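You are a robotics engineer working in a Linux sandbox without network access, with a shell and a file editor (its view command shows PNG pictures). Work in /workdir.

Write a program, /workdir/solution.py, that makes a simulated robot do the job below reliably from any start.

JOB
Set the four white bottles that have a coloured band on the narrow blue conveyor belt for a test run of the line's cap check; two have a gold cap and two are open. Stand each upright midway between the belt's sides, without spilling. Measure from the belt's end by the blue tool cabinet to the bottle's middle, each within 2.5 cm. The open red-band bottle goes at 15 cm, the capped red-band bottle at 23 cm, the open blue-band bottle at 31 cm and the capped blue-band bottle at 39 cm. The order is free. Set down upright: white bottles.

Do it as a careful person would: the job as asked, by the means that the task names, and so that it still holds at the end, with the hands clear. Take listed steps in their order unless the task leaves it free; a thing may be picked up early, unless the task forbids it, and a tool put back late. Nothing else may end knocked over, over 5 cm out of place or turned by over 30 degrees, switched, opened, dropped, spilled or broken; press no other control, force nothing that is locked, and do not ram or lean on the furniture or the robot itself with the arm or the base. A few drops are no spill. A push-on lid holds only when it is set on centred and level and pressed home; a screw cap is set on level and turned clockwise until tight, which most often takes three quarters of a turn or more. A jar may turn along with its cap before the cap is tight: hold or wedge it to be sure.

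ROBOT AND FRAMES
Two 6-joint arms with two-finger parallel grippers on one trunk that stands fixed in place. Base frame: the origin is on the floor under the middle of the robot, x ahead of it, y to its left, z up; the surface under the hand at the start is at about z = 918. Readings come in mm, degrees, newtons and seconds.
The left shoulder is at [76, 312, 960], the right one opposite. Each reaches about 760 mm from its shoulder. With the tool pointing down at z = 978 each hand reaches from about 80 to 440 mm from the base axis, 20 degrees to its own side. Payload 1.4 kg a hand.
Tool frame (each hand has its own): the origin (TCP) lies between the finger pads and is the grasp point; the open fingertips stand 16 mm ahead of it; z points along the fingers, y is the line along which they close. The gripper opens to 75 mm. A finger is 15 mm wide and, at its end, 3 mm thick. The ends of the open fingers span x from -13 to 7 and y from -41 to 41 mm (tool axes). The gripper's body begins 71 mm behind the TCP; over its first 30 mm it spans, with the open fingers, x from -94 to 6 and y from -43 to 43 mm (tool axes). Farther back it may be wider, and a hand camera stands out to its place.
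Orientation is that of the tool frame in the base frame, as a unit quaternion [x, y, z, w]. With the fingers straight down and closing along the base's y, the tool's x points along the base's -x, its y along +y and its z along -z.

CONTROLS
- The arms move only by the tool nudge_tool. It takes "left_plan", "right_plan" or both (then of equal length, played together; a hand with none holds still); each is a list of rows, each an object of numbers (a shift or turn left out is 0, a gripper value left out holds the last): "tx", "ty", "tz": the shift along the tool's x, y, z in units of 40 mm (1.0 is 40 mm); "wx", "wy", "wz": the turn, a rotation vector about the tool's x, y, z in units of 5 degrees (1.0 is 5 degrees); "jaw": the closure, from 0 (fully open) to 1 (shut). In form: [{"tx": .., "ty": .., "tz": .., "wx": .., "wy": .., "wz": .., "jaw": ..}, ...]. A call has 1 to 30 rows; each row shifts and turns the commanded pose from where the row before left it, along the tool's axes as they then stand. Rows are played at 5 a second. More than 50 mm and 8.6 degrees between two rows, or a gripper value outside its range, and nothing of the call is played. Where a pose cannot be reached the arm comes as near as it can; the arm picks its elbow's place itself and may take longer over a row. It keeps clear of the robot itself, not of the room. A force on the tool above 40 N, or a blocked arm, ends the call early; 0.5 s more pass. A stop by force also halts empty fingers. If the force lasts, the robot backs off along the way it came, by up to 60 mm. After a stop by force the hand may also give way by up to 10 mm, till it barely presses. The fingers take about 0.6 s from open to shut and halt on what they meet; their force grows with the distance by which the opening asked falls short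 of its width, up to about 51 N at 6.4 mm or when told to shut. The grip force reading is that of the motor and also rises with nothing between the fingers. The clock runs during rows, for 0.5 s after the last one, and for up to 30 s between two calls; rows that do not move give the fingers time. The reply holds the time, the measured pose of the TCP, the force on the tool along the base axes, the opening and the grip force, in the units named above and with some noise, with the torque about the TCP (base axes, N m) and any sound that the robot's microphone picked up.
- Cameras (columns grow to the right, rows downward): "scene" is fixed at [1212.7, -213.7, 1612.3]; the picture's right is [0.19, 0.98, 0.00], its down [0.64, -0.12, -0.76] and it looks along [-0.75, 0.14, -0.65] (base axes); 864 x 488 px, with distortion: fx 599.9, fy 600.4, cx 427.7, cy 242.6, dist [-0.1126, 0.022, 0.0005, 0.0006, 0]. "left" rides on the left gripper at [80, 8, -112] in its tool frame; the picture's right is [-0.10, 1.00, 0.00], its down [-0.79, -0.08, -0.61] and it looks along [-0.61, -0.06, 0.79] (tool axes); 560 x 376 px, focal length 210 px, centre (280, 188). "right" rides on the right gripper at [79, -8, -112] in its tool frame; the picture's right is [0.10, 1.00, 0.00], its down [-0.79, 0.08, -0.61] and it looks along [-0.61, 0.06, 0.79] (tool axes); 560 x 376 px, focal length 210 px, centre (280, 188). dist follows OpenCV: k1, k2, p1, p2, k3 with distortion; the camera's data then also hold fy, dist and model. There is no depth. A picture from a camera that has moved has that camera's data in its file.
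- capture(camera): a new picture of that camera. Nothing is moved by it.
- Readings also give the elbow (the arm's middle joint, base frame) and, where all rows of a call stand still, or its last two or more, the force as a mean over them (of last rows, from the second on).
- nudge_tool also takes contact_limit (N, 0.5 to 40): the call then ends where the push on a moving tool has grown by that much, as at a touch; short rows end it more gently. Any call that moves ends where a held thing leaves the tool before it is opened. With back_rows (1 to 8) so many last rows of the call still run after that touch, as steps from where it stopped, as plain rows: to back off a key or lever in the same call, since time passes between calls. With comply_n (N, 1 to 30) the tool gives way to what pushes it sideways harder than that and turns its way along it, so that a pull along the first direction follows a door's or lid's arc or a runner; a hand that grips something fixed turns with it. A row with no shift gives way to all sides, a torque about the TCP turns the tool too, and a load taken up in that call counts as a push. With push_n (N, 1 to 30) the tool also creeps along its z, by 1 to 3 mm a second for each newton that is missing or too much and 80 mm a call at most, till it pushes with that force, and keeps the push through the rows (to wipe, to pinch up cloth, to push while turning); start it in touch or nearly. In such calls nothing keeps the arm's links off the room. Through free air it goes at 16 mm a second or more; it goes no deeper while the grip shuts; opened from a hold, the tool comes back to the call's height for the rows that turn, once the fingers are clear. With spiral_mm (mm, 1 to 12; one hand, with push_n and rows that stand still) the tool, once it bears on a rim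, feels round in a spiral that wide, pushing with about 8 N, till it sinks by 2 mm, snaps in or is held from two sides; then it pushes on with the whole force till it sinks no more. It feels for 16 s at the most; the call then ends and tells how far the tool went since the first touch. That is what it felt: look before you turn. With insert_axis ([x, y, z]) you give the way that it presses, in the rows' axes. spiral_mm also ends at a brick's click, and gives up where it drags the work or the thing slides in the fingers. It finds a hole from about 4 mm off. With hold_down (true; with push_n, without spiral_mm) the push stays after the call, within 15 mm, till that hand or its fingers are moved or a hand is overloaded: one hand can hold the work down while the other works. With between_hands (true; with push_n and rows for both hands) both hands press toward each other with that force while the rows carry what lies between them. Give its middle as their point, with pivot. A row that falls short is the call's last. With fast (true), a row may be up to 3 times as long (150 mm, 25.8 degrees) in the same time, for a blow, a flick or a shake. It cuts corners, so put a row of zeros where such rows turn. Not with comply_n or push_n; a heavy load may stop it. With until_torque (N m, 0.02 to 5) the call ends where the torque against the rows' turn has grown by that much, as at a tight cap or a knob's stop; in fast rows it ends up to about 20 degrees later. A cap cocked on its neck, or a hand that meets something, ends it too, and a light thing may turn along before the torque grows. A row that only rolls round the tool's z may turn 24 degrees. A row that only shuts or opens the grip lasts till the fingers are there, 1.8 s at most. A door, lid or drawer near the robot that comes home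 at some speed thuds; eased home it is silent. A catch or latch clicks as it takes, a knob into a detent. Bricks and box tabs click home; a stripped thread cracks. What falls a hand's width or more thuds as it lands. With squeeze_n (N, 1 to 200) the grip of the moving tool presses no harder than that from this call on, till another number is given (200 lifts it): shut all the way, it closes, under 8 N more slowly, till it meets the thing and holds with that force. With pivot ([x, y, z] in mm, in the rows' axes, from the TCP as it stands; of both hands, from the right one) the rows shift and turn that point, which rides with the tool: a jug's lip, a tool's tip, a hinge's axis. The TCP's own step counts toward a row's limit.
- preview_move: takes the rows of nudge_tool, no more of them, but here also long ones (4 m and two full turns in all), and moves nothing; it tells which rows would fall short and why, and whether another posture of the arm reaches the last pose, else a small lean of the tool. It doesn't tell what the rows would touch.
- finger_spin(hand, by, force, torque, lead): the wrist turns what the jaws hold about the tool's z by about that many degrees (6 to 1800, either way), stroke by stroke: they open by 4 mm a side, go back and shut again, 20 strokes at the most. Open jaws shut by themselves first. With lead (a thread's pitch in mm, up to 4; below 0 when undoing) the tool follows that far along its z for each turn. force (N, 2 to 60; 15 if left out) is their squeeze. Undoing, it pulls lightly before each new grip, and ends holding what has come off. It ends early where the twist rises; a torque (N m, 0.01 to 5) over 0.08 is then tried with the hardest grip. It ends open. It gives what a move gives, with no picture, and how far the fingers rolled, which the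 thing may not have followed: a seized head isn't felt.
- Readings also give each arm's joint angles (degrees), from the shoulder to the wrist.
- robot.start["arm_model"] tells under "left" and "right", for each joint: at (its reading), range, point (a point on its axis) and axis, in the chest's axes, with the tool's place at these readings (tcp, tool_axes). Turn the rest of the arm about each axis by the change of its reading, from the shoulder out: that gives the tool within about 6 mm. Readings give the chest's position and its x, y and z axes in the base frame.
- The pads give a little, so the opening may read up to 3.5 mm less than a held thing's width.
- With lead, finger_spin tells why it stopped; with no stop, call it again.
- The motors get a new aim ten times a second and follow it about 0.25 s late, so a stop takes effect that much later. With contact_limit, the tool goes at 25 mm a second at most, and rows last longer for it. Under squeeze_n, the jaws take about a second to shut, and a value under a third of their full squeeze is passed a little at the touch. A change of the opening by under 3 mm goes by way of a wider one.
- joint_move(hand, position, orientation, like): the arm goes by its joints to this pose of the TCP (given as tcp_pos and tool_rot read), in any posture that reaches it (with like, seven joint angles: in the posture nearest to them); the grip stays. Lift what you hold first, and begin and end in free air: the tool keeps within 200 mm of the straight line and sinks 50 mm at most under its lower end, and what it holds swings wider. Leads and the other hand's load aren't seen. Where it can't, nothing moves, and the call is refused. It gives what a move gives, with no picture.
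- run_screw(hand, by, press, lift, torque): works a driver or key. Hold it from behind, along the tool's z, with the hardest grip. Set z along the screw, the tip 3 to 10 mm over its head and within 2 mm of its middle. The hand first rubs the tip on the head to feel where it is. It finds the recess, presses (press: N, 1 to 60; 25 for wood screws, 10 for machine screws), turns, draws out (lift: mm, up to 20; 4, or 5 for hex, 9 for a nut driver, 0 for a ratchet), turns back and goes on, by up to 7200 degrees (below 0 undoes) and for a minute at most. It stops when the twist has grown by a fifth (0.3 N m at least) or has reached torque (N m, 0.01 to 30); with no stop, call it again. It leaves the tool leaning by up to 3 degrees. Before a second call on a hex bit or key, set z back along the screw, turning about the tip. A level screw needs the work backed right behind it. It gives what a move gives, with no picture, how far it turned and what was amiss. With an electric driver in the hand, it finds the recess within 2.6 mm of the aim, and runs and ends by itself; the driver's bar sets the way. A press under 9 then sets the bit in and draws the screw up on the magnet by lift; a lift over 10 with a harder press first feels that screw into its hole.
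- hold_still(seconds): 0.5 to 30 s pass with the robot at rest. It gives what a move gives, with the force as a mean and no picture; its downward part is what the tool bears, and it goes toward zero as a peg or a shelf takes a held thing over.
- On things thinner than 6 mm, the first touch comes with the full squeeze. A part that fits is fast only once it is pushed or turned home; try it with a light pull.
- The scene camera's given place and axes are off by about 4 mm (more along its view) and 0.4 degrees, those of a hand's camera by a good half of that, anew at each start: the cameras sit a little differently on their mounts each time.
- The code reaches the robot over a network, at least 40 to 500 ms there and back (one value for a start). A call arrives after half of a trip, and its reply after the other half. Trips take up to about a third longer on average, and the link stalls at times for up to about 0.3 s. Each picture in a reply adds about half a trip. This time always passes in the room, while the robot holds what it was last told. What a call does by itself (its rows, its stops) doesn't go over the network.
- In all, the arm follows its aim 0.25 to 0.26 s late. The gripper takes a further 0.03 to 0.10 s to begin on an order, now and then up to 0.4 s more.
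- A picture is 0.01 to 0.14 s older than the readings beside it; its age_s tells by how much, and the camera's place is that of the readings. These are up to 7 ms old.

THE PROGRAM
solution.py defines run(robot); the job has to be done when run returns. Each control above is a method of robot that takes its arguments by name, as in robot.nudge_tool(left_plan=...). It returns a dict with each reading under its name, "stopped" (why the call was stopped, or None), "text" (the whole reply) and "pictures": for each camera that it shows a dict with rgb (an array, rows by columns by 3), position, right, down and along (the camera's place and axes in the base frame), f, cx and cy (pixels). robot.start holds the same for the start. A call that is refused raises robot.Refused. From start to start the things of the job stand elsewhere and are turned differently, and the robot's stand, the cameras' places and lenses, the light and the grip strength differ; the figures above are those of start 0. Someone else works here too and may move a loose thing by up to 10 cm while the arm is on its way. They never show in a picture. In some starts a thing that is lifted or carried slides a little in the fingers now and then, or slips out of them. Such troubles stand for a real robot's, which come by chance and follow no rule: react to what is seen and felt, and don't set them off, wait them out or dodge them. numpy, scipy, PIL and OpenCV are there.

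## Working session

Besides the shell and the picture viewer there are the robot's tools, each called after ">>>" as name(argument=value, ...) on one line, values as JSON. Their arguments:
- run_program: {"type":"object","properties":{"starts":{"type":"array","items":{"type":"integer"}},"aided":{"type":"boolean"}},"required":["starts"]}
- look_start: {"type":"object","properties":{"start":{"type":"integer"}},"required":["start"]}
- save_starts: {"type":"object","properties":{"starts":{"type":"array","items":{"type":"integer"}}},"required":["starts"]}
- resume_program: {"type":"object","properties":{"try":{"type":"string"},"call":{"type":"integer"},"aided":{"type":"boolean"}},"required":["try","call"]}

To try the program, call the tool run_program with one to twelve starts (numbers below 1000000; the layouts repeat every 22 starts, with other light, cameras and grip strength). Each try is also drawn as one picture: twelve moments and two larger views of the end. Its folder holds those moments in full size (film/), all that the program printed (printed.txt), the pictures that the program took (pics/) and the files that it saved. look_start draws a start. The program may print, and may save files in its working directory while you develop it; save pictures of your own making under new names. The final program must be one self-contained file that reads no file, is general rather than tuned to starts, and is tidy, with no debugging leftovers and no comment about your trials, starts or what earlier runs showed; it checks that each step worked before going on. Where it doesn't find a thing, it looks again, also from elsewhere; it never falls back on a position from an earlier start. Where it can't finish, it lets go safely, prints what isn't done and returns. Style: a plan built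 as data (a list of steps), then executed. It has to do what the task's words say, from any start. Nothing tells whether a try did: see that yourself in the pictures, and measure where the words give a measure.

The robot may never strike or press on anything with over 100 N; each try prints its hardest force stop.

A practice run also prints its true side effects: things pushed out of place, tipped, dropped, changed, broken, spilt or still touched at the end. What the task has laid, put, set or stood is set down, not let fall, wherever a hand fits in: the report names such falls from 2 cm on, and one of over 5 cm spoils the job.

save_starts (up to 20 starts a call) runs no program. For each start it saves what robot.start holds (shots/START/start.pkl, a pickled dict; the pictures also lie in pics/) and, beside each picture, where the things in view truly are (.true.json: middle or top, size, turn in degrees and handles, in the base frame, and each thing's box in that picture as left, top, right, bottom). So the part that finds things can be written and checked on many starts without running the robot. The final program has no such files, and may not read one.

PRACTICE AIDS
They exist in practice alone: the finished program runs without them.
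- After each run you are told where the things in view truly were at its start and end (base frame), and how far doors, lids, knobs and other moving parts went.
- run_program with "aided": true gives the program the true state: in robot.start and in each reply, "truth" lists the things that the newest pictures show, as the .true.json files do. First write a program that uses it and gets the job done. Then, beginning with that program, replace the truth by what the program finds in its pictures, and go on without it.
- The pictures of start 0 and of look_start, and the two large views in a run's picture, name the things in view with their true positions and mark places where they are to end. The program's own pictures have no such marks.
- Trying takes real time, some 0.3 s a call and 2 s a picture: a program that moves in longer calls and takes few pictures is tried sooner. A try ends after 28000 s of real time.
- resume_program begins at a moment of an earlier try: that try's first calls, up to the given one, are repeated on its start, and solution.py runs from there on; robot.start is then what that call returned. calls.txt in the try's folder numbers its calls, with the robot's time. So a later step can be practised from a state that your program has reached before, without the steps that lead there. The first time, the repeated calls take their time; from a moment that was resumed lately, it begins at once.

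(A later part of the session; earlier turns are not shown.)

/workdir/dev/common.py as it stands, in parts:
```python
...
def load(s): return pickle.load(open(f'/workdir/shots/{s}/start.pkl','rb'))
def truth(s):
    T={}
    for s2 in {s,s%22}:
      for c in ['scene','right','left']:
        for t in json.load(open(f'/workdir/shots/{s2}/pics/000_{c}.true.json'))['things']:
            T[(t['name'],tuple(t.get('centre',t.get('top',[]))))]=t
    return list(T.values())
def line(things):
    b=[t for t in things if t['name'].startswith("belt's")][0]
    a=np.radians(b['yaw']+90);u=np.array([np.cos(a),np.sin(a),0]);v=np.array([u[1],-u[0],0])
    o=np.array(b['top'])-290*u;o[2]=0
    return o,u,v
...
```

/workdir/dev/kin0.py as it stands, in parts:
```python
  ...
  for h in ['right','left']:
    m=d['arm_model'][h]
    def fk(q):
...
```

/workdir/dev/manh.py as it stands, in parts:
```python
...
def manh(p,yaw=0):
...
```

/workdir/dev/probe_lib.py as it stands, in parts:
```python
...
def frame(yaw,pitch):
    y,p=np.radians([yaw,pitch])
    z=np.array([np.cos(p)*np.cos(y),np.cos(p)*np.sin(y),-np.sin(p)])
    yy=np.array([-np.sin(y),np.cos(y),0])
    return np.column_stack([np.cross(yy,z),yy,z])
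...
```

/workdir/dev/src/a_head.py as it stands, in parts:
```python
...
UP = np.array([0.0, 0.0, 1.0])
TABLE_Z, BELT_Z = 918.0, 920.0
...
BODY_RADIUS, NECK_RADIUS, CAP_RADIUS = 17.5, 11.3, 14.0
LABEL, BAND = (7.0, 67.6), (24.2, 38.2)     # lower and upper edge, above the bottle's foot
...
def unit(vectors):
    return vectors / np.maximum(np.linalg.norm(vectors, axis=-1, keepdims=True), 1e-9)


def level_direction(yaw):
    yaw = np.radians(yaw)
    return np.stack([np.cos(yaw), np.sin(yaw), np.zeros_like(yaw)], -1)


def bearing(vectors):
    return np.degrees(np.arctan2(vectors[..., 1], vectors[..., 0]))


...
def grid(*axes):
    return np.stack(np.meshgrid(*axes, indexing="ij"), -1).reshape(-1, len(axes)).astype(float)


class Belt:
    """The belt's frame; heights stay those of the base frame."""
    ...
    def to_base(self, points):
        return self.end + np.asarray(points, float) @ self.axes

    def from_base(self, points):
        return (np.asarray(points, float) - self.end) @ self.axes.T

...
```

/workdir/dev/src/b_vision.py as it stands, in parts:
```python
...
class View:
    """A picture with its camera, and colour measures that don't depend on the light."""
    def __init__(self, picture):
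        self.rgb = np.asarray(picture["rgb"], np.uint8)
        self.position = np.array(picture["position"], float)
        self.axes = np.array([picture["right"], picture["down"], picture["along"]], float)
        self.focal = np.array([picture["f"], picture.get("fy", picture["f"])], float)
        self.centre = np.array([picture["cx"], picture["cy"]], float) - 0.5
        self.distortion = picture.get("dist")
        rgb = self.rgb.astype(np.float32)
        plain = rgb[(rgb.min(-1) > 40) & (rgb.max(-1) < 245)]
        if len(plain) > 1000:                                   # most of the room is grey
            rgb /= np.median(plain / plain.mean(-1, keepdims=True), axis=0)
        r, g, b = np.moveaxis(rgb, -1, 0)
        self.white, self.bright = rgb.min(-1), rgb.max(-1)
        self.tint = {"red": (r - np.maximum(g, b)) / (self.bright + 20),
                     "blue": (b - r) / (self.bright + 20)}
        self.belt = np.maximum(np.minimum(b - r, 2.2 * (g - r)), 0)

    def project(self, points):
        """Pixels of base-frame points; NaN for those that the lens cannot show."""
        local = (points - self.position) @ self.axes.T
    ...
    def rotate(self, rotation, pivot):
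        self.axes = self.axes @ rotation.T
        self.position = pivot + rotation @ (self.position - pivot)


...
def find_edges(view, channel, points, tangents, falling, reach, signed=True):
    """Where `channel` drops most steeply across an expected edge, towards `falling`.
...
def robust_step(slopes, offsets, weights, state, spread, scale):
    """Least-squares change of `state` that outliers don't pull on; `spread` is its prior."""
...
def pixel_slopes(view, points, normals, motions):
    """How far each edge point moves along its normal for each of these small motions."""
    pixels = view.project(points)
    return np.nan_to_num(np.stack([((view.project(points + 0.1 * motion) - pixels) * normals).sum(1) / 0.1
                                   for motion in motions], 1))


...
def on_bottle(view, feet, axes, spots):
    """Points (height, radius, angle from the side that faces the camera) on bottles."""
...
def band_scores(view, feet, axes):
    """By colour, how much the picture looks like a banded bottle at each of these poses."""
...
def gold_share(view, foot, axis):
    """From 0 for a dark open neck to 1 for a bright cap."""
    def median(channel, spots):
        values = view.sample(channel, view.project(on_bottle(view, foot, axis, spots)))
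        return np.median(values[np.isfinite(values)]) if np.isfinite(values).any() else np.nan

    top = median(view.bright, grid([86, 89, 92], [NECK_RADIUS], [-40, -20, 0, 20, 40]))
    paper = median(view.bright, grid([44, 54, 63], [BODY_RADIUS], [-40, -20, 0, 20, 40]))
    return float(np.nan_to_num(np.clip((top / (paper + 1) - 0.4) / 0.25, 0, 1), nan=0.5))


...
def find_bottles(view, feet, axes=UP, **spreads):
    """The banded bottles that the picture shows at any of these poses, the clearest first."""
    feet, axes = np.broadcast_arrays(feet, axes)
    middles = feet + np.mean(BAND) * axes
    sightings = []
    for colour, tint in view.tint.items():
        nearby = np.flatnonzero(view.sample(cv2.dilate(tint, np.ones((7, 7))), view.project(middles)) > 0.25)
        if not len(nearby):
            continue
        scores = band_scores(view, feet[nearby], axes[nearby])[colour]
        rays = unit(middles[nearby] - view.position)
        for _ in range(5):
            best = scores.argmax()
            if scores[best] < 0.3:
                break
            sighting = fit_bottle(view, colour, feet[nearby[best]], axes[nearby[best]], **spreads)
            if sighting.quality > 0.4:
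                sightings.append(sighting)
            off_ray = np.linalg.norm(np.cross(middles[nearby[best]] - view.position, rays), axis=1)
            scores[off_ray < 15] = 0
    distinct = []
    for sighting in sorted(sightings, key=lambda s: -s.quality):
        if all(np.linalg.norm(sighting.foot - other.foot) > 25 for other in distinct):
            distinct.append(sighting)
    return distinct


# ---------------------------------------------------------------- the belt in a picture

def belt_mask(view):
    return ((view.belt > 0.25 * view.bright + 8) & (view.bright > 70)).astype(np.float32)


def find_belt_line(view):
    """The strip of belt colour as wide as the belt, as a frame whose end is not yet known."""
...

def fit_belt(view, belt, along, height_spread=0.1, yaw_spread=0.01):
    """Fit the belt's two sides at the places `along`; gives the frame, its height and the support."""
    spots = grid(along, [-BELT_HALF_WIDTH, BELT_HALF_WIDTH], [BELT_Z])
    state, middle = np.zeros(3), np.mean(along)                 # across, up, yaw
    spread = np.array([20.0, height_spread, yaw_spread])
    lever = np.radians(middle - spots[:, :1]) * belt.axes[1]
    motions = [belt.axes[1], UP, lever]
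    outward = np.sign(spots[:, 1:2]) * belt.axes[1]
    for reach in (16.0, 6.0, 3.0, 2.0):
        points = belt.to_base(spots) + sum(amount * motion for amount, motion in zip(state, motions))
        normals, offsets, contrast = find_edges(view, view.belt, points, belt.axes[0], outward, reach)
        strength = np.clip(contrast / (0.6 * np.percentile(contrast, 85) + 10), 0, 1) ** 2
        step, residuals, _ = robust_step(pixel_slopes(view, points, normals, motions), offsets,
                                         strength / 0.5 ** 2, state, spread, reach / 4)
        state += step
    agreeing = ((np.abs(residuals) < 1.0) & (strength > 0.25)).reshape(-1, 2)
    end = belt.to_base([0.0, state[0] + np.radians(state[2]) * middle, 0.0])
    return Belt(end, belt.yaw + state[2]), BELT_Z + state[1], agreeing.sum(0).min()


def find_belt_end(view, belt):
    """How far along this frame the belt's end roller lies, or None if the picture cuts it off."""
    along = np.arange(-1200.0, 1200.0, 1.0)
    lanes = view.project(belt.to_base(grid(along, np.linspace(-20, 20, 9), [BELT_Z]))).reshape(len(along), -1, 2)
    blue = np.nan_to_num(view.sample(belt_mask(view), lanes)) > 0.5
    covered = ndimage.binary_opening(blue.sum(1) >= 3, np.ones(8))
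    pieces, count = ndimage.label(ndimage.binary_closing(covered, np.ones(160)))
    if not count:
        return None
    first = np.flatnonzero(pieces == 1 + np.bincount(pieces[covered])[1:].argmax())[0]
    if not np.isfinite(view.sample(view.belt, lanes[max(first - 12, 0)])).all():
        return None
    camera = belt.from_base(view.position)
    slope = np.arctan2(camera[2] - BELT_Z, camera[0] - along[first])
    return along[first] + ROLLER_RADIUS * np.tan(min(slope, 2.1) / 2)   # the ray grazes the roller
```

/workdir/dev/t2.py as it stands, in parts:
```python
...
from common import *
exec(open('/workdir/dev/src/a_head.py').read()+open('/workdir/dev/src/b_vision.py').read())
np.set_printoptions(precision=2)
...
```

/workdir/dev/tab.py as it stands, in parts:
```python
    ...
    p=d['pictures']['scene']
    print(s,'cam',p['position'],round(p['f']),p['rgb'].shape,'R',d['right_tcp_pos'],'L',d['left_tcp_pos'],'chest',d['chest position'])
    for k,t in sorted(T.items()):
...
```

View /workdir/dev/v.png

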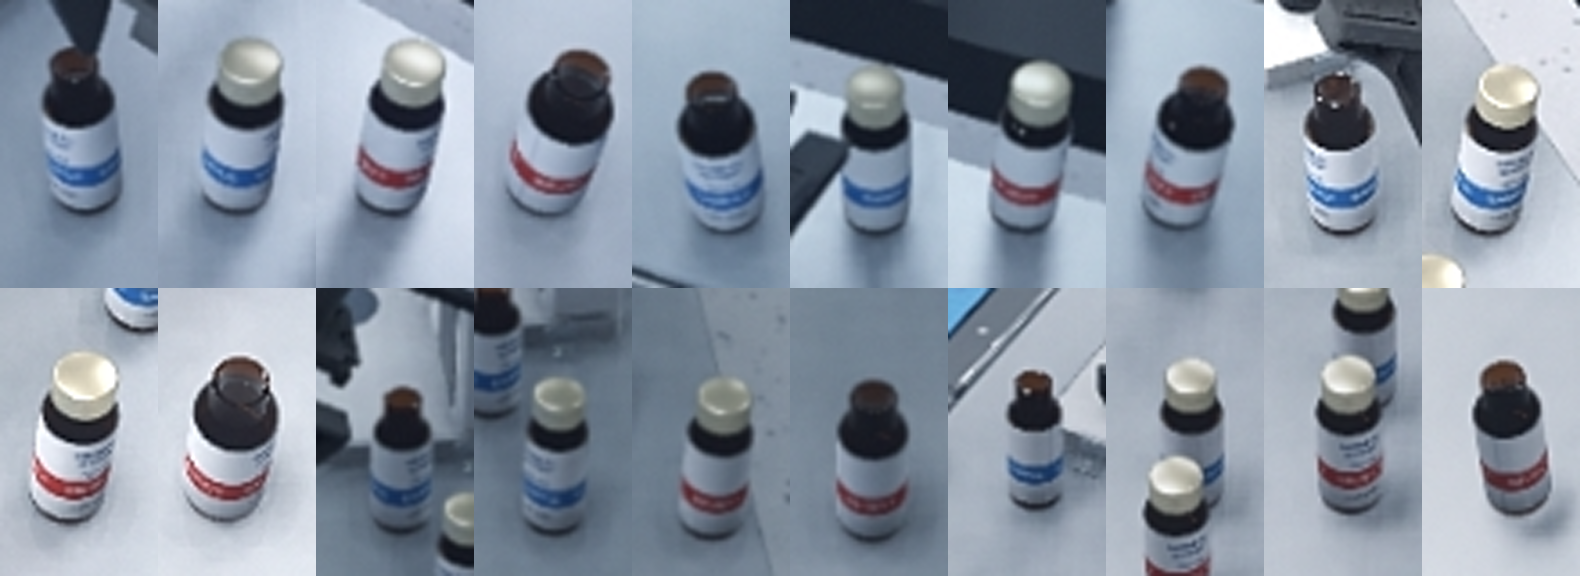

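```bash
cd /workdir; python3 - <<'E'
s=open('dev/src/b_vision.py').read()
s=s.replace("""        self.belt = np.maximum(np.minimum(b - r, 2.2 * (g - r)), 0)
""","""        self.belt = np.maximum(np.minimum(b - r, 2.2 * (g - r)), 0)
        self.belt_mask = ((self.belt > 0.25 * self.bright + 8) & (self.bright > 70)
                          & (g - r > 0.5 * (b - r))).astype(np.float32)
""")
s=s.replace('''def belt_mask(view):
    return ((view.belt > 0.25 * view.bright + 8) & (view.bright > 70)).astype(np.float32)


''','').replace('belt_mask(view)','view.belt_mask')
open('dev/src/b_vision.py','w').write(s)
E
cat > dev/t3.py <<'E'
import sys,time;sys.path.insert(0,'/workdir/dev')
from common import *
from manh import manh
exec(open('/workdir/dev/src/a_head.py').read()+open('/workdir/dev/src/b_vision.py').read())
np.set_printoptions(precision=1)
fb=fit_bottle
def fit_bottle(view,c,foot,axis=UP,**k):
    g=fb(view,c,foot,axis,**k);print('   ',c,b.from_base(foot),band_scores(view,foot,axis)[c].round(2),round(g.quality,2));return g
for s in [2]:
    d=load(s);T=truth(s);o,u,v=line(T);view=View(d['pictures']['scene']);b=Belt(o,bearing(u));print(s)
    find_bottles(view,b.to_base(grid(np.arange(-60,600,3),np.arange(-30,410,3),[TABLE_Z])))
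fit_bottle=fb
for run in ['004_start0','005_start12']:
    L=pickle.load(open(f'runs/{run}/log.pkl','rb'));o,u,v=line(L[0][2]['truth']);b=Belt(o,bearing(u));n=0
    for tag,cmd,rep in L[1:]:
        if 't' in rep: last=(tag,rep);continue
        if 'right' not in rep['pictures']: continue
        n+=1
        if last[0] in('dn','lat','hold') and n%5: continue
        tcp=np.array(last[1]['right_tcp_pos']);p=rep['pictures']['right'];view=View(p);view.rotate(manh(p)[0],tcp)
        bs=[t for t in rep['truth'] if 'reject bottle' in t['name']]
        t=min(bs,key=lambda t:np.linalg.norm(t['centre']-tcp));foot=np.array(t['centre'])-[0,0,46.3]
        S=find_bottles(view,foot+grid(np.arange(-15,16,3),np.arange(-15,16,3),np.arange(-12,13,3)),height_spread=8,tilt_spread=5)
        uu=b.from_base(tcp)[0];bb,z,sup=fit_belt(view,b,np.arange(max(uu-150,0),uu+150,6.),height_spread=8,yaw_spread=.5)
        print(last[0],'belt v %.1f z %.1f yaw %.1f'%(b.from_base(bb.to_base([uu,0,0]))[1],z-920,bb.yaw-b.yaw),sup,[(g.foot+46.3*g.axis-t['centre'],np.degrees(g.axis[:2]),t['tilt'],round(g.quality,2),round(g.gold,1)) for g in S if g.colour=='red'])
E
python3 dev/t3.py | sed 's/array//g; s/np.float64//g; s/  */ /g'
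```

```text
2
 blue [399. 186. 918.] [0.4] 0.95
 blue [219. 255. 918.] [0.4] 0.88
over belt v 26.6 z 13.1 yaw -0.1 32 []
pre belt v 35.1 z 12.4 yaw -0.1 40 [(([ 1.4, 0.4, -1. ]), ([0.7, 0.1]), 0, (0.83), 0.0)]
pre2 belt v 52.5 z 10.6 yaw -0.1 20 []
at belt v 62.3 z 11.6 yaw -0.2 34 [(([ 0.7, 0.9, -0. ]), ([0.1, 0.1]), 0, (0.97), 0.0)]
shut belt v 55.0 z 10.0 yaw -0.3 33 [(([ 0.6, 0.1, -1.1]), ([ 0.4, -0.1]), 0, (0.9), 0.0)]
lift belt v 34.2 z 9.5 yaw -0.1 36 [(([0.3, 0. , 0.5]), ([3.3, 1.2]), 3, (0.92), 0.0)]
overg belt v 10.4 z -3.5 yaw -0.0 0 []
down belt v 7.4 z 3.2 yaw 0.2 29 [(([-0.9, -0.4, 0.9]), ([ 3.5, -0. ]), 3, (0.92), 0.0)]
open belt v 7.5 z 3.3 yaw 0.1 30 [(([-1.3, 0. , 1.4]), ([0.4, 0.4]), 0, (0.97), 0.0)]
back belt v 15.4 z 8.9 yaw 0.1 39 [(([1.3, 1.2, 3.1]), ([0.6, 0.8]), 0, (1.0), 0.0)]
over belt v 34.1 z 6.1 yaw -0.0 32 []
pre2 belt v 61.7 z -0.3 yaw -0.1 30 [(([ 7. , 0.5, -7.7]), ([ 0.3, -0.1]), 0, (1.0), 1.0)]
at belt v 58.8 z -1.5 yaw -0.0 18 [(([ 6.9, 0.5, -7.4]), ([ 0.5, -0. ]), 0, (0.98), 1.0)]
shut belt v 64.6 z -1.4 yaw 0.1 22 [(([ 6.1, 0.6, -8.5]), ([0.5, 0.3]), 0, (0.95), 0.2)]
lift belt v 22.6 z 3.3 yaw 0.0 30 [(([ 7.6, 0.2, -7.5]), ([1.4, 1.2]), 1, (0.95), 0.4)]
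hi belt v -3.8 z -4.9 yaw 0.0 4 [(([ 7.7, -1.8, -6.7]), ([1.6, 2.1]), 2, (0.97), 0.5)]
overg belt v -4.1 z -4.5 yaw -0.0 13 [(([ 7.8, -0.9, -5.6]), ([2.6, 2.1]), 3, (0.97), 0.6)]
hold belt v -4.2 z -4.6 yaw -0.0 13 [(([ 7.8, -1.1, -6.4]), ([2.5, 2.1]), 3, (0.97), 0.7)]
dn belt v -3.2 z -4.7 yaw -0.0 23 [(([ 7.5, -0.9, -5.4]), ([2. , 2.1]), 3, (0.97), 0.8)]
lat belt v -3.0 z -4.8 yaw 0.0 24 [(([ 6.8, -1.1, -5.8]), ([1. , 1.8]), 2, (0.97), 0.8)]
dn belt v -3.1 z -4.8 yaw 0.1 24 [(([ 7.3, -1.6, -6. ]), ([0.6, 1.8]), 2, (0.97), 0.7)]
dn belt v -3.3 z -6.5 yaw 0.2 25 [(([ 8.1, -1.1, -7.5]), ([-1.1, 1.2]), 1, (0.95), 0.6)]
up belt v -4.5 z -5.4 yaw 0.0 12 [(([ 7.5, -1.2, -6.1]), ([5. , 2.3]), 5, (0.95), 0.5)]
hi belt v -3.5 z -4.6 yaw 0.0 7 [(([ 7.9, -1. , -6.7]), ([6. , 2.1]), 6, (0.93), 0.5)]
hold belt v -3.1 z -4.5 yaw 0.0 7 [(([ 7.9, -1.2, -6.9]), ([6.2, 2. ]), 6, (0.93), 0.5)]
overg belt v -4.2 z -5.1 yaw -0.2 26 [(([ 7.7, -0.7, -6.8]), ([6.8, 1.8]), 7, (0.93), 0.5)]
dn belt v -3.5 z -5.2 yaw -0.1 28 [(([ 8.1, -1.4, -6.6]), ([5.9, 1.9]), 6, (0.95), 0.6)]
lat belt v -3.8 z -5.6 yaw -0.1 35 [(([ 7.7, -0.9, -6.9]), ([5.6, 1.7]), 6, (0.97), 0.5)]
lat belt v -1.8 z -5.1 yaw -0.0 38 [(([ 7.5, -0.1, -6.8]), ([5.6, 2. ]), 6, (0.97), 0.5)]
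dn belt v -2.3 z -5.7 yaw 0.1 36 [(([ 7.7, -1. , -6.7]), ([2.9, 1.4]), 3, (0.95), 0.5)]
up belt v -3.7 z -5.1 yaw -0.1 29 [(([ 7.7, -0.7, -6. ]), ([5.9, 2. ]), 6, (0.95), 0.6)]
```

```bash
cd /workdir; python3 - <<'E'
s=open('dev/src/b_vision.py').read()
s=s.replace("    middles = feet + np.mean(BAND) * axes\n","    middles = on_bottle(view, feet, axes, np.array([[np.mean(BAND), BODY_RADIUS, 0]]))[:, 0]\n")
open('dev/src/b_vision.py','w').write(s)
E
python3 dev/test_scene.py | awk '{printf "%s:end %s v %s yaw %s n%s found %s %s| ", $1,$3,$5,$7,$8,$10,(index($0,"BAD")?"BAD":"")}'; echo
python3 - <<'E'
import sys;sys.path.insert(0,'/workdir/dev')
from common import *
a=cv2.imread('/workdir/runs/004_start0/pics/024_right.png')[::-1,::-1][200:376,120:420]
a=cv2.resize(a,None,fx=2.8,fy=2.8,interpolation=cv2.INTER_CUBIC)
out=[]
for h in['right','left']:
    G=np.array([cv2.cvtColor(load(s)['pictures'][h]['rgb'],cv2.COLOR_RGB2GRAY) for s in range(40)]).astype(float)
    print(h,[ (load(s)['pictures'][h]['f'],load(s)['pictures'][h]['rgb'].shape[1]) for s in range(0,40,6)])
    for s in range(0,40,8):
        d=load(s);R=Ro.from_quat(d[h+'_tool_rot']).as_matrix();p=d['pictures'][h];print((p['position']-d[h+'_tcp_pos'])@R,np.round(p['along']@R*100),end='; ')
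    print()
    m=np.median(G,0)[140:376,90:470];m=np.clip(m*1.6,0,255).astype(np.uint8)
    out.append(cv2.cvtColor(cv2.resize(m,None,fx=2.1,fy=2.1,interpolation=cv2.INTER_CUBIC),cv2.COLOR_GRAY2BGR))
H=490
cv2.imwrite('/workdir/dev/v.png',np.hstack([a[:H],out[0][:H]]))
E
```

```text
0:end -3 v -3 yaw -0.0 n33 found 4 | 1:end 9 v -1 yaw 0.1 n2 found 4 | 2:end 6 v 3 yaw 0.3 n2 found 4 | 3:end 1 v 0 yaw -0.2 n91 found 3 | 4:end -11 v -4 yaw -0.0 n86 found 4 | 5:end 14 v -2 yaw 0.0 n72 found 4 | 6:end -2 v -3 yaw 0.0 n8 found 4 | 7:end 8 v 5 yaw -0.2 n112 found 4 | 8:end 10 v 6 yaw 0.1 n99 found 3 | 9:end 12 v -2 yaw 0.3 n80 found 4 | 10:end 3 v 2 yaw 0.7 n47 found 4 | 11:end 14 v 2 yaw 0.0 n87 found 4 | 12:end 1 v -2 yaw 0.6 n3 found 5 BAD| 13:end -11 v -1 yaw 0.0 n76 found 4 | 14:end 6 v 1 yaw -0.2 n112 found 4 | 15:end -4 v -4 yaw 0.4 n64 found 4 | 16:end 20 v -16 yaw 0.5 n97 found 4 | 17:end 17 v -4 yaw -0.2 n30 found 4 | 18:end -39 v -4 yaw -0.1 n4 found 4 BAD| 19:end 15 v 1 yaw 0.3 n111 found 4 | 20:end 9 v -3 yaw 0.0 n8 found 4 | 21:end 1 v 1 yaw -0.1 n64 found 4 | 22:end 1 v -13 yaw 0.1 n59 found 4 | 23:end 8 v -9 yaw 0.3 n113 found 4 | 24:end None v -5 yaw -0.1 n112 found 4 | 25:end 11 v 2 yaw -0.1 n113 found 4 | 26:end -11 v 0 yaw -0.2 n20 found 4 | 27:end 14 v -1 yaw 0.3 n109 found 4 | 28:end 21 v 10 yaw 0.1 n112 found 4 | 29:end None v -1 yaw -0.2 n83 found 4 | 30:end -4 v 5 yaw 0.2 n84 found 3 | 31:end 13 v 3 yaw -0.3 n3 found 4 | 32:end 4 v 3 yaw 0.2 n102 found 4 | 33:end 13 v 1 yaw 0.0 n81 found 4 | 34:end 10 v 0 yaw 0.1 n111 found 4 | 35:end None v -12 yaw 0.1 n112 found 4 | 36:end 3 v 1 yaw 0.2 n89 found 4 | 37:end 22 v -4 yaw -0.1 n1 found 4 | 38:end 16 v -4 yaw 0.0 n94 found 4 | 39:end 19 v -2 yaw 0.2 n113 found 4 | 
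right [(209.9, 560), (209.9, 560), (209.9, 560), (209.9, 560), (209.9, 560), (209.9, 560), (209.9, 560)]
[  80.8   -7.  -113. ] [-61.   6.  79.]; [  78.9   -6.8 -112.3] [-61.   6.  79.]; [  80.1   -6.6 -112.2] [-61.   6.  79.]; [  80.2   -9.6 -112.6] [-61.   6.  79.]; [  78.4   -7.6 -111.4] [-61.   6.  79.]; 
left [(209.9, 560), (209.9, 560), (209.9, 560), (209.9, 560), (209.9, 560), (209.9, 560), (209.9, 560)]
[  80.4    7.5 -111.3] [-61.  -6.  79.]; [  80.     8.6 -111.4] [-61.  -6.  79.]; [  80.6    8.2 -111.2] [-61.  -6.  79.]; [  78.9    6.8 -111. ] [-61.  -6.  79.]; [  78.9    8.6 -111.5] [-61.  -6.  79.]; 
```

View /workdir/dev/v.png

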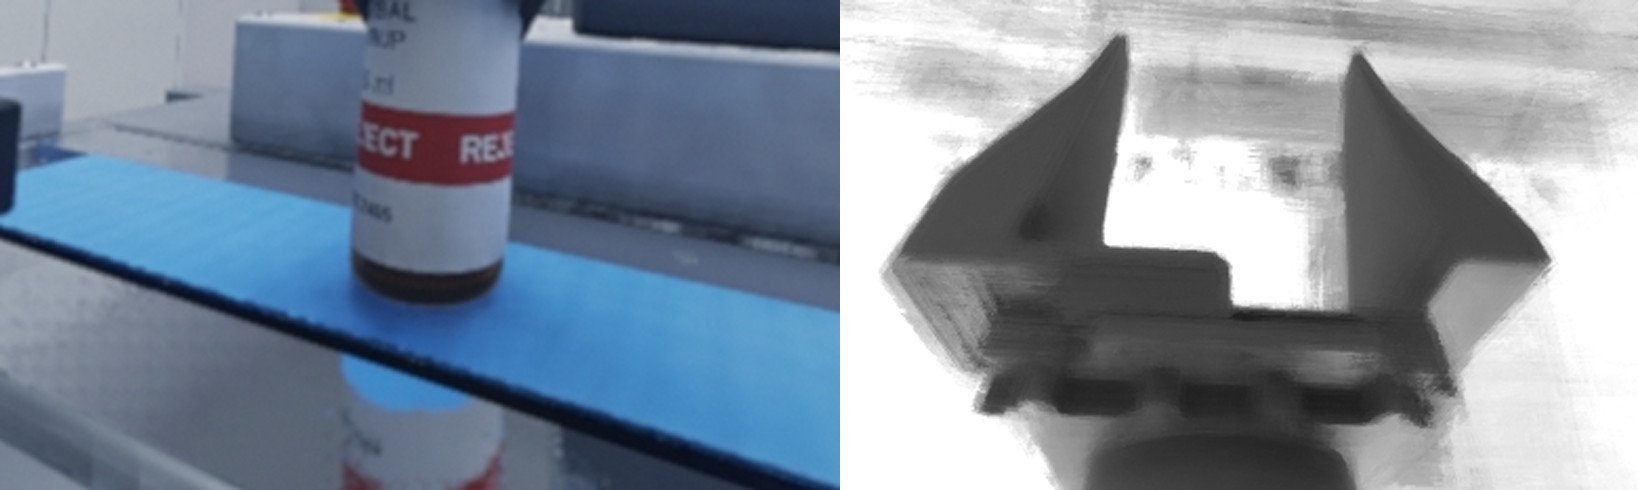

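```bash
cd /workdir; python3 - <<'E'
s=open('dev/src/b_vision.py').read()
a=s.index('def fit_belt(');b=s.index('def find_belt_end(')
s=s[:a]+'''def fit_belt(view, belt, along, height=BELT_Z, height_spread=0.1, yaw_spread=0.01):
    """Fit the belt's two sides at the places `along`; None if too little of them is seen."""
    spots = grid(along, [-BELT_HALF_WIDTH, BELT_HALF_WIDTH], [height])
    state, middle = np.zeros(4), np.mean(along)                 # across, up, yaw, glare
    spread = np.array([20.0, height_spread, yaw_spread, 0.03 if height_spread > 1 else 0.3])
    motions = [belt.axes[1], UP, np.radians(middle - spots[:, :1]) * belt.axes[1]]
    outward = np.sign(spots[:, 1:2]) * belt.axes[1]
    for reach in (16.0, 6.0, 3.0, 2.5):
        points = belt.to_base(spots) + sum(amount * motion for amount, motion in zip(state, motions))
        normals, offsets, contrast = find_edges(view, view.belt, points, belt.axes[0], outward, reach)
        strength = np.clip(contrast / (0.6 * np.percentile(contrast, 90) + 10), 0, 1) ** 2
        slopes = np.column_stack([pixel_slopes(view, points, normals, motions), np.ones(len(points))])
        step, residuals, _ = robust_step(slopes, offsets - BELT_GLARE - state[3], strength / 0.5 ** 2,
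                                         state, spread, reach / 4)
        state += step
    support = ((np.abs(residuals) < 1.0) & (strength > 0.25)).reshape(-1, 2).sum(0)
    if support.sum() < 14:
        return None
    end = belt.to_base([0.0, state[0] + np.radians(state[2]) * middle, 0.0])
    return BeltFit(Belt(end, belt.yaw + state[2]), height + state[1], support.min() >= 6)


'''+s[b:]
s=s.replace('''# ---------------------------------------------------------------- the belt in a picture
''','''# ---------------------------------------------------------------- the belt in a picture

BeltFit = namedtuple("BeltFit", "belt height both_sides")
BELT_GLARE = 0.75               # pixels by which the bright belt spreads over its dark sides

''')
s=s.replace("np.tan(min(slope, 2.1) / 2)","np.tan(min(slope, 1.3) / 2)")
s=s.replace('''    top = median(view.bright, grid([86, 89, 92], [NECK_RADIUS], [-40, -20, 0, 20, 40]))
    paper = median(view.bright, grid([44, 54, 63], [BODY_RADIUS], [-40, -20, 0, 20, 40]))
    return float(np.nan_to_num(np.clip((top / (paper + 1) - 0.4) / 0.25, 0, 1), nan=0.5))''','''    top = median(view.white, grid([85, 88, 91], [NECK_RADIUS], [-40, -20, 0, 20, 40]))
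    paper = median(view.white, grid([44, 54, 63], [BODY_RADIUS], [-40, -20, 0, 20, 40]))
    return float(np.nan_to_num(np.clip((top / (paper + 1) - 0.28) / 0.2, 0, 1), nan=0.5))''')
open('dev/src/b_vision.py','w').write(s)
E
cd dev/src; cat > c_plan.py <<'E'

# ---------------------------------------------------------------- the arm and its surroundings

# A stance is the row [x, y, z, yaw, pitch]: the TCP, and the way the fingers point while they
# close along a level line. Pitch counts downwards.
Pose = namedtuple("Pose", "position rotation")

UPPER_ARM, FOREARM, FOREARM_BEND = 264.0, 252.2, 13.76
SHOULDER_OFFSET, WRIST_LENGTH = 20.0, 74.0
WRIST_IN_TOOL = np.array([-44.0, 0.0, -166.2])
LONGEST_STRETCH = 513.0         # from shoulder to wrist, a little short of a straight arm
FULL_GAP, RELEASE_GAP = 75.0, 60.0

# The conveyor station's fixed parts in the belt's frame: u from, u to, v from, v to, top.
FIXTURES = {"table": (-130, 2500, -600, 395, 914), "end stop": (-48, -28, -48, 48, 952),
            "end rail": (-110, -70, -110, 395, 935), "photo sensor": (66, 94, 32, 74, 970),
            "control panel": (12, 483, -270, -68, 976), "counter": (148, 268, -135, -78, 1017),
            "panel switches": (30, 460, -250, -100, 1015), "gate": (412, 502, 46, 70, 964),
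            "gate handle": (440, 456, 50, 66, 1046), "lamp base": (528, 732, 138, 362, 940),
            "lamp switch": (544, 580, 162, 198, 966), "lamp": (528, 732, 308, 362, 1134),
            "cap tester": (790, 1000, 70, 340, 1100)}


def tool_rotation(yaw, pitch):
    pitch = np.radians(pitch)[..., None]
    along = np.cos(pitch) * level_direction(yaw) - np.sin(pitch) * UP
    closing = level_direction(yaw + 90.0)
    return np.stack([np.cross(closing, along), closing, along], -1)


def pose_of(stance):
    return Pose(stance[..., :3], tool_rotation(stance[..., 3], stance[..., 4]))


def stance_of(pose):
    yaw = bearing(np.cross(pose.rotation[:, 1], UP))
    along = pose.rotation[:, 2]
    return np.r_[pose.position, yaw, np.degrees(np.arctan2(-along[2], along @ level_direction(yaw)))]


def backed_off(stance, back, up):
    moved = np.array(stance, float)
    moved[..., :3] += np.asarray(up)[..., None] * UP - back * level_direction(moved[..., 3])
    return moved


def hand_spheres(gap):
    """Fingers, gripper and camera as rows of x, y, z, radius in the tool frame."""
    fingers = [(x, side * (gap / 2 + thickness - 3), z, 4)
               for side in (-1, 1)
               for z, thickness, xs in ((13, 4, (3, -9)), (-8, 8, (3, -18)), (-28, 14, (3, -16, -35)),
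                                        (-48, 20, (3, -24, -50)), (-68, 24, (3, -22, -46, -70)))
               for x in xs]
    body = [(x, y, -88, 21) for x in (-14, -44, -74) for y in (-30, 0, 30)]
    camera = [(x, 0, -123, 13) for x in (5, 25, 45, 65)] + [(86, y, -120, 14) for y in (-8, 8)]
    return np.array(fingers + body + camera + [(-44, 0, -125, 34), (-44, 0, -160, 36), (-105, 0, -166, 38)], float)


def bottle_spheres(foot, axis):
    rim = unit(np.cross(axis, level_direction(np.arange(15.0, 360.0, 60.0))))
    return np.array([np.r_[foot + 5 * axis + 13 * out, 5] for out in rim]
                    + [np.r_[foot + height * axis, BODY_RADIUS] for height in (20, 40, 60, 80)])


class Arm:
    """Reach and link positions of one arm, for tool poses as its motors read them."""

    def __init__(self, start, side):
        self.base = np.array(start["arm_model"][side]["point"][0]) * [1, 1, 0] + start["chest position"]

    def azimuth(self, points):
        return bearing(points[..., :3] - self.base)

    def solve(self, pose):
        """The stretch from shoulder to wrist, the least room left in a joint, and the links' spheres."""
        along = pose.rotation[..., 2]
        centre = pose.position + pose.rotation @ WRIST_IN_TOOL
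        out = unit((centre - self.base) * [1, 1, 0])
        pointing = unit((along * out).sum(-1, keepdims=True) * out + along * UP)
        wrist, shoulder = centre - WRIST_LENGTH * pointing, self.base + SHOULDER_OFFSET * out
        stretch = np.linalg.norm(wrist - shoulder, axis=-1)
        span = np.clip(stretch, 20, UPPER_ARM + FOREARM)
        upper = (np.arctan2((wrist - shoulder)[..., 2], ((wrist - shoulder) * out).sum(-1))
                 + np.arccos(np.minimum((UPPER_ARM ** 2 + span ** 2 - FOREARM ** 2) / (2 * UPPER_ARM * span), 1)))
        elbow = shoulder + UPPER_ARM * (np.cos(upper)[..., None] * out + np.sin(upper)[..., None] * UP)

        def elevation(vectors):
            return np.degrees(np.arctan2(vectors[..., 2], (vectors * out).sum(-1)))

        def angle(a, b):
            return np.degrees(np.arccos(np.clip((a * b).sum(-1), -1, 1)))

        forearm = elevation(wrist - elbow) - FOREARM_BEND
        room = np.min([178 - np.degrees(upper), 175 - np.degrees(upper) + forearm,
                       88 - np.abs(forearm - elevation(pointing)), 88 - angle(along, pointing),
                       118 - angle(pose.rotation[..., 0], np.cross(np.cross(UP, out), pointing)),
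                       90 - np.abs(bearing(out)), np.linalg.norm((centre - self.base)[..., :2], axis=-1) - 50], axis=0)
        bracket = elbow + 55 * (np.cos(np.radians(forearm))[..., None] * UP - np.sin(np.radians(forearm))[..., None] * out)
        points = ([shoulder + share * (elbow - shoulder) for share in np.linspace(0.3, 1, 6)]
                  + [bracket + share * (wrist - bracket) for share in np.linspace(0.1, 1, 6)] + [(wrist + centre) / 2])
        radii = np.broadcast_to(np.array([32] * 5 + [42] + [32] * 5 + [40, 38])[:, None], stretch.shape + (13, 1))
        return stretch, room, np.concatenate([np.stack(points, -2), radii], -1)


def placed_spheres(spheres, pose):
    centres = pose.position[..., None, :] + spheres[:, :3] @ np.swapaxes(pose.rotation, -1, -2)
    return np.concatenate([centres, np.broadcast_to(spheres[:, 3:], centres.shape[:-1] + (1,))], -1)


class Space:
    """What the working arm has to keep clear of: the station and the rest of the robot."""

    def __init__(self, belt, arm, twist, other_arm_spheres):
        self.belt, self.arm, self.twist, self.other_arm_spheres = belt, arm, twist, other_arm_spheres
        self.fixtures = [((u0 + u1) / 2, (v0 + v1) / 2, (u1 - u0) / 2, (v1 - v0) / 2, 0, top)
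                         for u0, u1, v0, v1, top in FIXTURES.values()]
        self.fixtures += [self.column(np.zeros(3), 45, 2000), self.column(arm.base, 55, arm.base[2] + 35)]

    def column(self, position, radius, top):
        return (*self.belt.from_base(position)[:2], 0, 0, radius, top)

    def reach(self, stances):
        position, rotation = pose_of(stances)
        return self.arm.solve(Pose(position, rotation @ self.twist.T))

    def reachable(self, stances):
        stretch, room, _ = self.reach(stances)
        return (stretch < LONGEST_STRETCH) & (room > 2)

    def clearances(self, stances, carried, bottle_feet, sag=0.0):
        """For each stance, the distance to all that is fixed, and then to each of these bottles."""
        spheres = np.concatenate([placed_spheres(carried, pose_of(stances)), self.reach(stances)[2]], -2)
        u, v, z = np.moveaxis(self.belt.from_base(spheres[..., :3]).astype(np.float32), -1, 0)
        radii = spheres[..., 3].astype(np.float32)

        def distance(shape):
            middle_u, middle_v, half_u, half_v, rounding, top = map(np.float32, shape)
            beside = np.hypot(np.maximum(np.abs(u - middle_u) - half_u, 0),
                              np.maximum(np.abs(v - middle_v) - half_v, 0)) - rounding
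            return (np.hypot(np.maximum(beside, 0), np.maximum(z - top - np.float32(sag), 0)) - radii).min(-1)

        fixed = [distance(shape) for shape in self.fixtures]
        for *centre, radius in self.other_arm_spheres:
            if np.linalg.norm(stances[..., :3] - centre, axis=-1).min(initial=np.inf) < 300:
                fixed.append((np.linalg.norm(spheres[..., :3] - centre, axis=-1) - radii - radius).min(-1))
        bottles = [distance(self.column(foot, BODY_RADIUS, foot[2] + BOTTLE_HEIGHT)) for foot in bottle_feet]
        return np.stack([np.min(fixed, axis=0)] + bottles, -1)


# ---------------------------------------------------------------- planning

Move = namedtuple("Move", "kind grip pick place spot")  # spot: where it goes, in the belt's frame
Grip = namedtuple("Grip", "height depth cost")          # depth: how far the TCP passes the axis

# The camera hangs under the hand, so the flat hand of a long reach has to take a bottle high up.
GRIPS = (Grip(50.0, 3.0, 0.0), Grip(59.0, 2.0, 12.0), Grip(85.0, 0.0, 60.0), Grip(85.0, -5.0, 75.0))
PITCHES = np.arange(10.0, 56.0, 2.5)
PICK_YAWS, PLACE_YAWS = np.arange(-70.0, 71.0, 10.0), np.arange(-30.0, 31.0, 6.0)
STAND_OFF, LIFT, HOVER = 45.0, 35.0, 15.0
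LEAST_CLEARANCE, AMPLE_CLEARANCE, SAG = 9.0, 32.0, 10.0
# The goals count from where the belt's flat top ends, but the belt reaches 2 cm farther round its
# roller. The first aim suits both measures; the others, given with their cost, save reach.
AIMS = ((-6.0, 0.0), (0.0, 15.0), (7.0, 50.0))


def crowding_cost(clearance):
    return np.where(clearance < LEAST_CLEARANCE, np.inf, np.maximum(AMPLE_CLEARANCE - clearance, 0) ** 2 / 3)


def holding_stance(feet, grip, yaw, pitch):
    """The stance that holds a bottle standing at `feet` with this grip."""
    position = feet + grip.height * UP + grip.depth * level_direction(yaw)
    return np.concatenate([position, np.stack(np.broadcast_arrays(yaw, pitch), -1)], -1)


def stand_off(stance):
    """Behind a standing bottle, as high above it as still lets the camera see its label."""
    pitch = np.radians(stance[..., 4])
    camera_height = stance[..., 2] - TABLE_Z + 112 * np.sin(pitch) - 80 * np.cos(pitch)
    in_view = (STAND_OFF + 110) * np.tan(pitch) + LABEL[0] - camera_height
    return backed_off(stance, STAND_OFF, np.clip(in_view, 20, 45))


def hand_options(space, feet, extra_costs, yaws, gap, lift, bottle_feet):
    """Ways to hold a bottle that stands at one of `feet`, indexed by grip, pitch and choice.

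    Gives their stances, their costs, and their clearances on the way in and out.
    """
    pitch, index, yaw = grid(PITCHES, np.arange(len(feet)), yaws).reshape(len(PITCHES), -1, 3).transpose(2, 0, 1)
    feet, extra_costs = np.asarray(feet)[index.astype(int)], np.asarray(extra_costs)[index.astype(int)]
    stances = np.array([holding_stance(feet, grip, space.arm.azimuth(feet) + yaw, pitch) for grip in GRIPS])
    way = np.array([stances + share * (stand_off(stances) - stances) for share in (0, 0.33, 0.67, 1)])
    usable = space.reachable(way).all(0) & space.reachable(backed_off(stances, 0, lift))
    clearances = np.zeros(stances.shape[:-1] + (1 + len(bottle_feet),))
    clearances[usable] = space.clearances(way[:, usable], hand_spheres(gap), bottle_feet).min(0)
    strain = np.maximum(space.reach(stances)[0] - 492, 0) ** 2 / 10
    return stances, np.where(usable, extra_costs + strain + (yaw / 12) ** 2, np.inf), clearances


def best_move(kind, picks, places, present, belt):
    """The cheapest way to take a bottle and set it down among the obstacles numbered `present`."""
    costs = [cost + crowding_cost(clearances[..., present].min(-1)) for _, cost, clearances in (picks, places)]
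    total = costs[0].min(-1) + costs[1].min(-1) + np.add.outer([g.cost for g in GRIPS], np.abs(PITCHES - 42) / 2)
    chosen = np.unravel_index(total.argmin(), total.shape)
    pick, place = (options[0][chosen][cost[chosen].argmin()] for options, cost in zip((picks, places), costs))
    grip = GRIPS[chosen[0]]
    return total[chosen], Move(kind, grip, pick, place, belt.from_base(backed_off(place, grip.depth, -grip.height)[:3]))


def plan_moves(space, feet, waiting):
    """The order and the grips for the waiting bottles: as many as can be moved, with the most room."""
    goals = {kind: [space.belt.to_base([GOALS[kind] + aim, 0, BELT_Z]) for aim, _ in AIMS] for kind in waiting}
    obstacles = list(feet.values()) + [goals[kind][0] for kind in waiting]
    options = {kind: (hand_options(space, [feet[kind]], [0], PICK_YAWS, FULL_GAP, LIFT, obstacles),
                      hand_options(space, goals[kind], [cost for _, cost in AIMS], PLACE_YAWS, RELEASE_GAP,
                                   HOVER, obstacles)) for kind in waiting}
    plans = []
    for order in itertools.permutations(waiting):
        moves, total = [], 0.0
        column = {kind: 1 + i for i, kind in enumerate(feet)}
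        for kind in order:
            present = [0] + [i for other, i in column.items() if other != kind]
            cost, move = best_move(kind, *options[kind], present, space.belt)
            if not np.isfinite(cost):
                break
            moves.append(move)
            total += cost
            column[kind] = 1 + len(feet) + waiting.index(kind)
        plans.append((-len(moves), total, moves))
    return min(plans, key=lambda plan: plan[:2])[2]


def plan_path(space, start, goal, carried, bottle_feet, height_cost):
    """Corners of a way from one stance to another, over or round what is between; None if there is none."""
    span = goal - start
    sideways = unit(np.cross(UP, span[:3]))
    ways = []
    for rise, swerve, pull, (early, late) in itertools.product(
            (0, 25, 55, 90, 140), (0, -50, 50, -110, 110), (0, 1), ((0, 1), (0, 0.3), (0.7, 1))):
        height = min(start[2], goal[2]) + rise
        corners = np.array([start, start, (start + goal) / 2, goal, goal])
        corners[1:4, 2] = np.maximum(corners[1:4, 2], height)
        corners[2, :3] += swerve * sideways
        corners[1:4, 3:] = start[3:] + np.outer([early, (early + late) / 2, late], span[3:])
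        for corner in corners[[1, 3]] if pull else ():
            corner[:3] -= rise * level_direction(space.arm.azimuth(corner))
        ways.append(corners)
    ways = np.array(ways)
    return ways
E
echo
```

```text
(no output)
```

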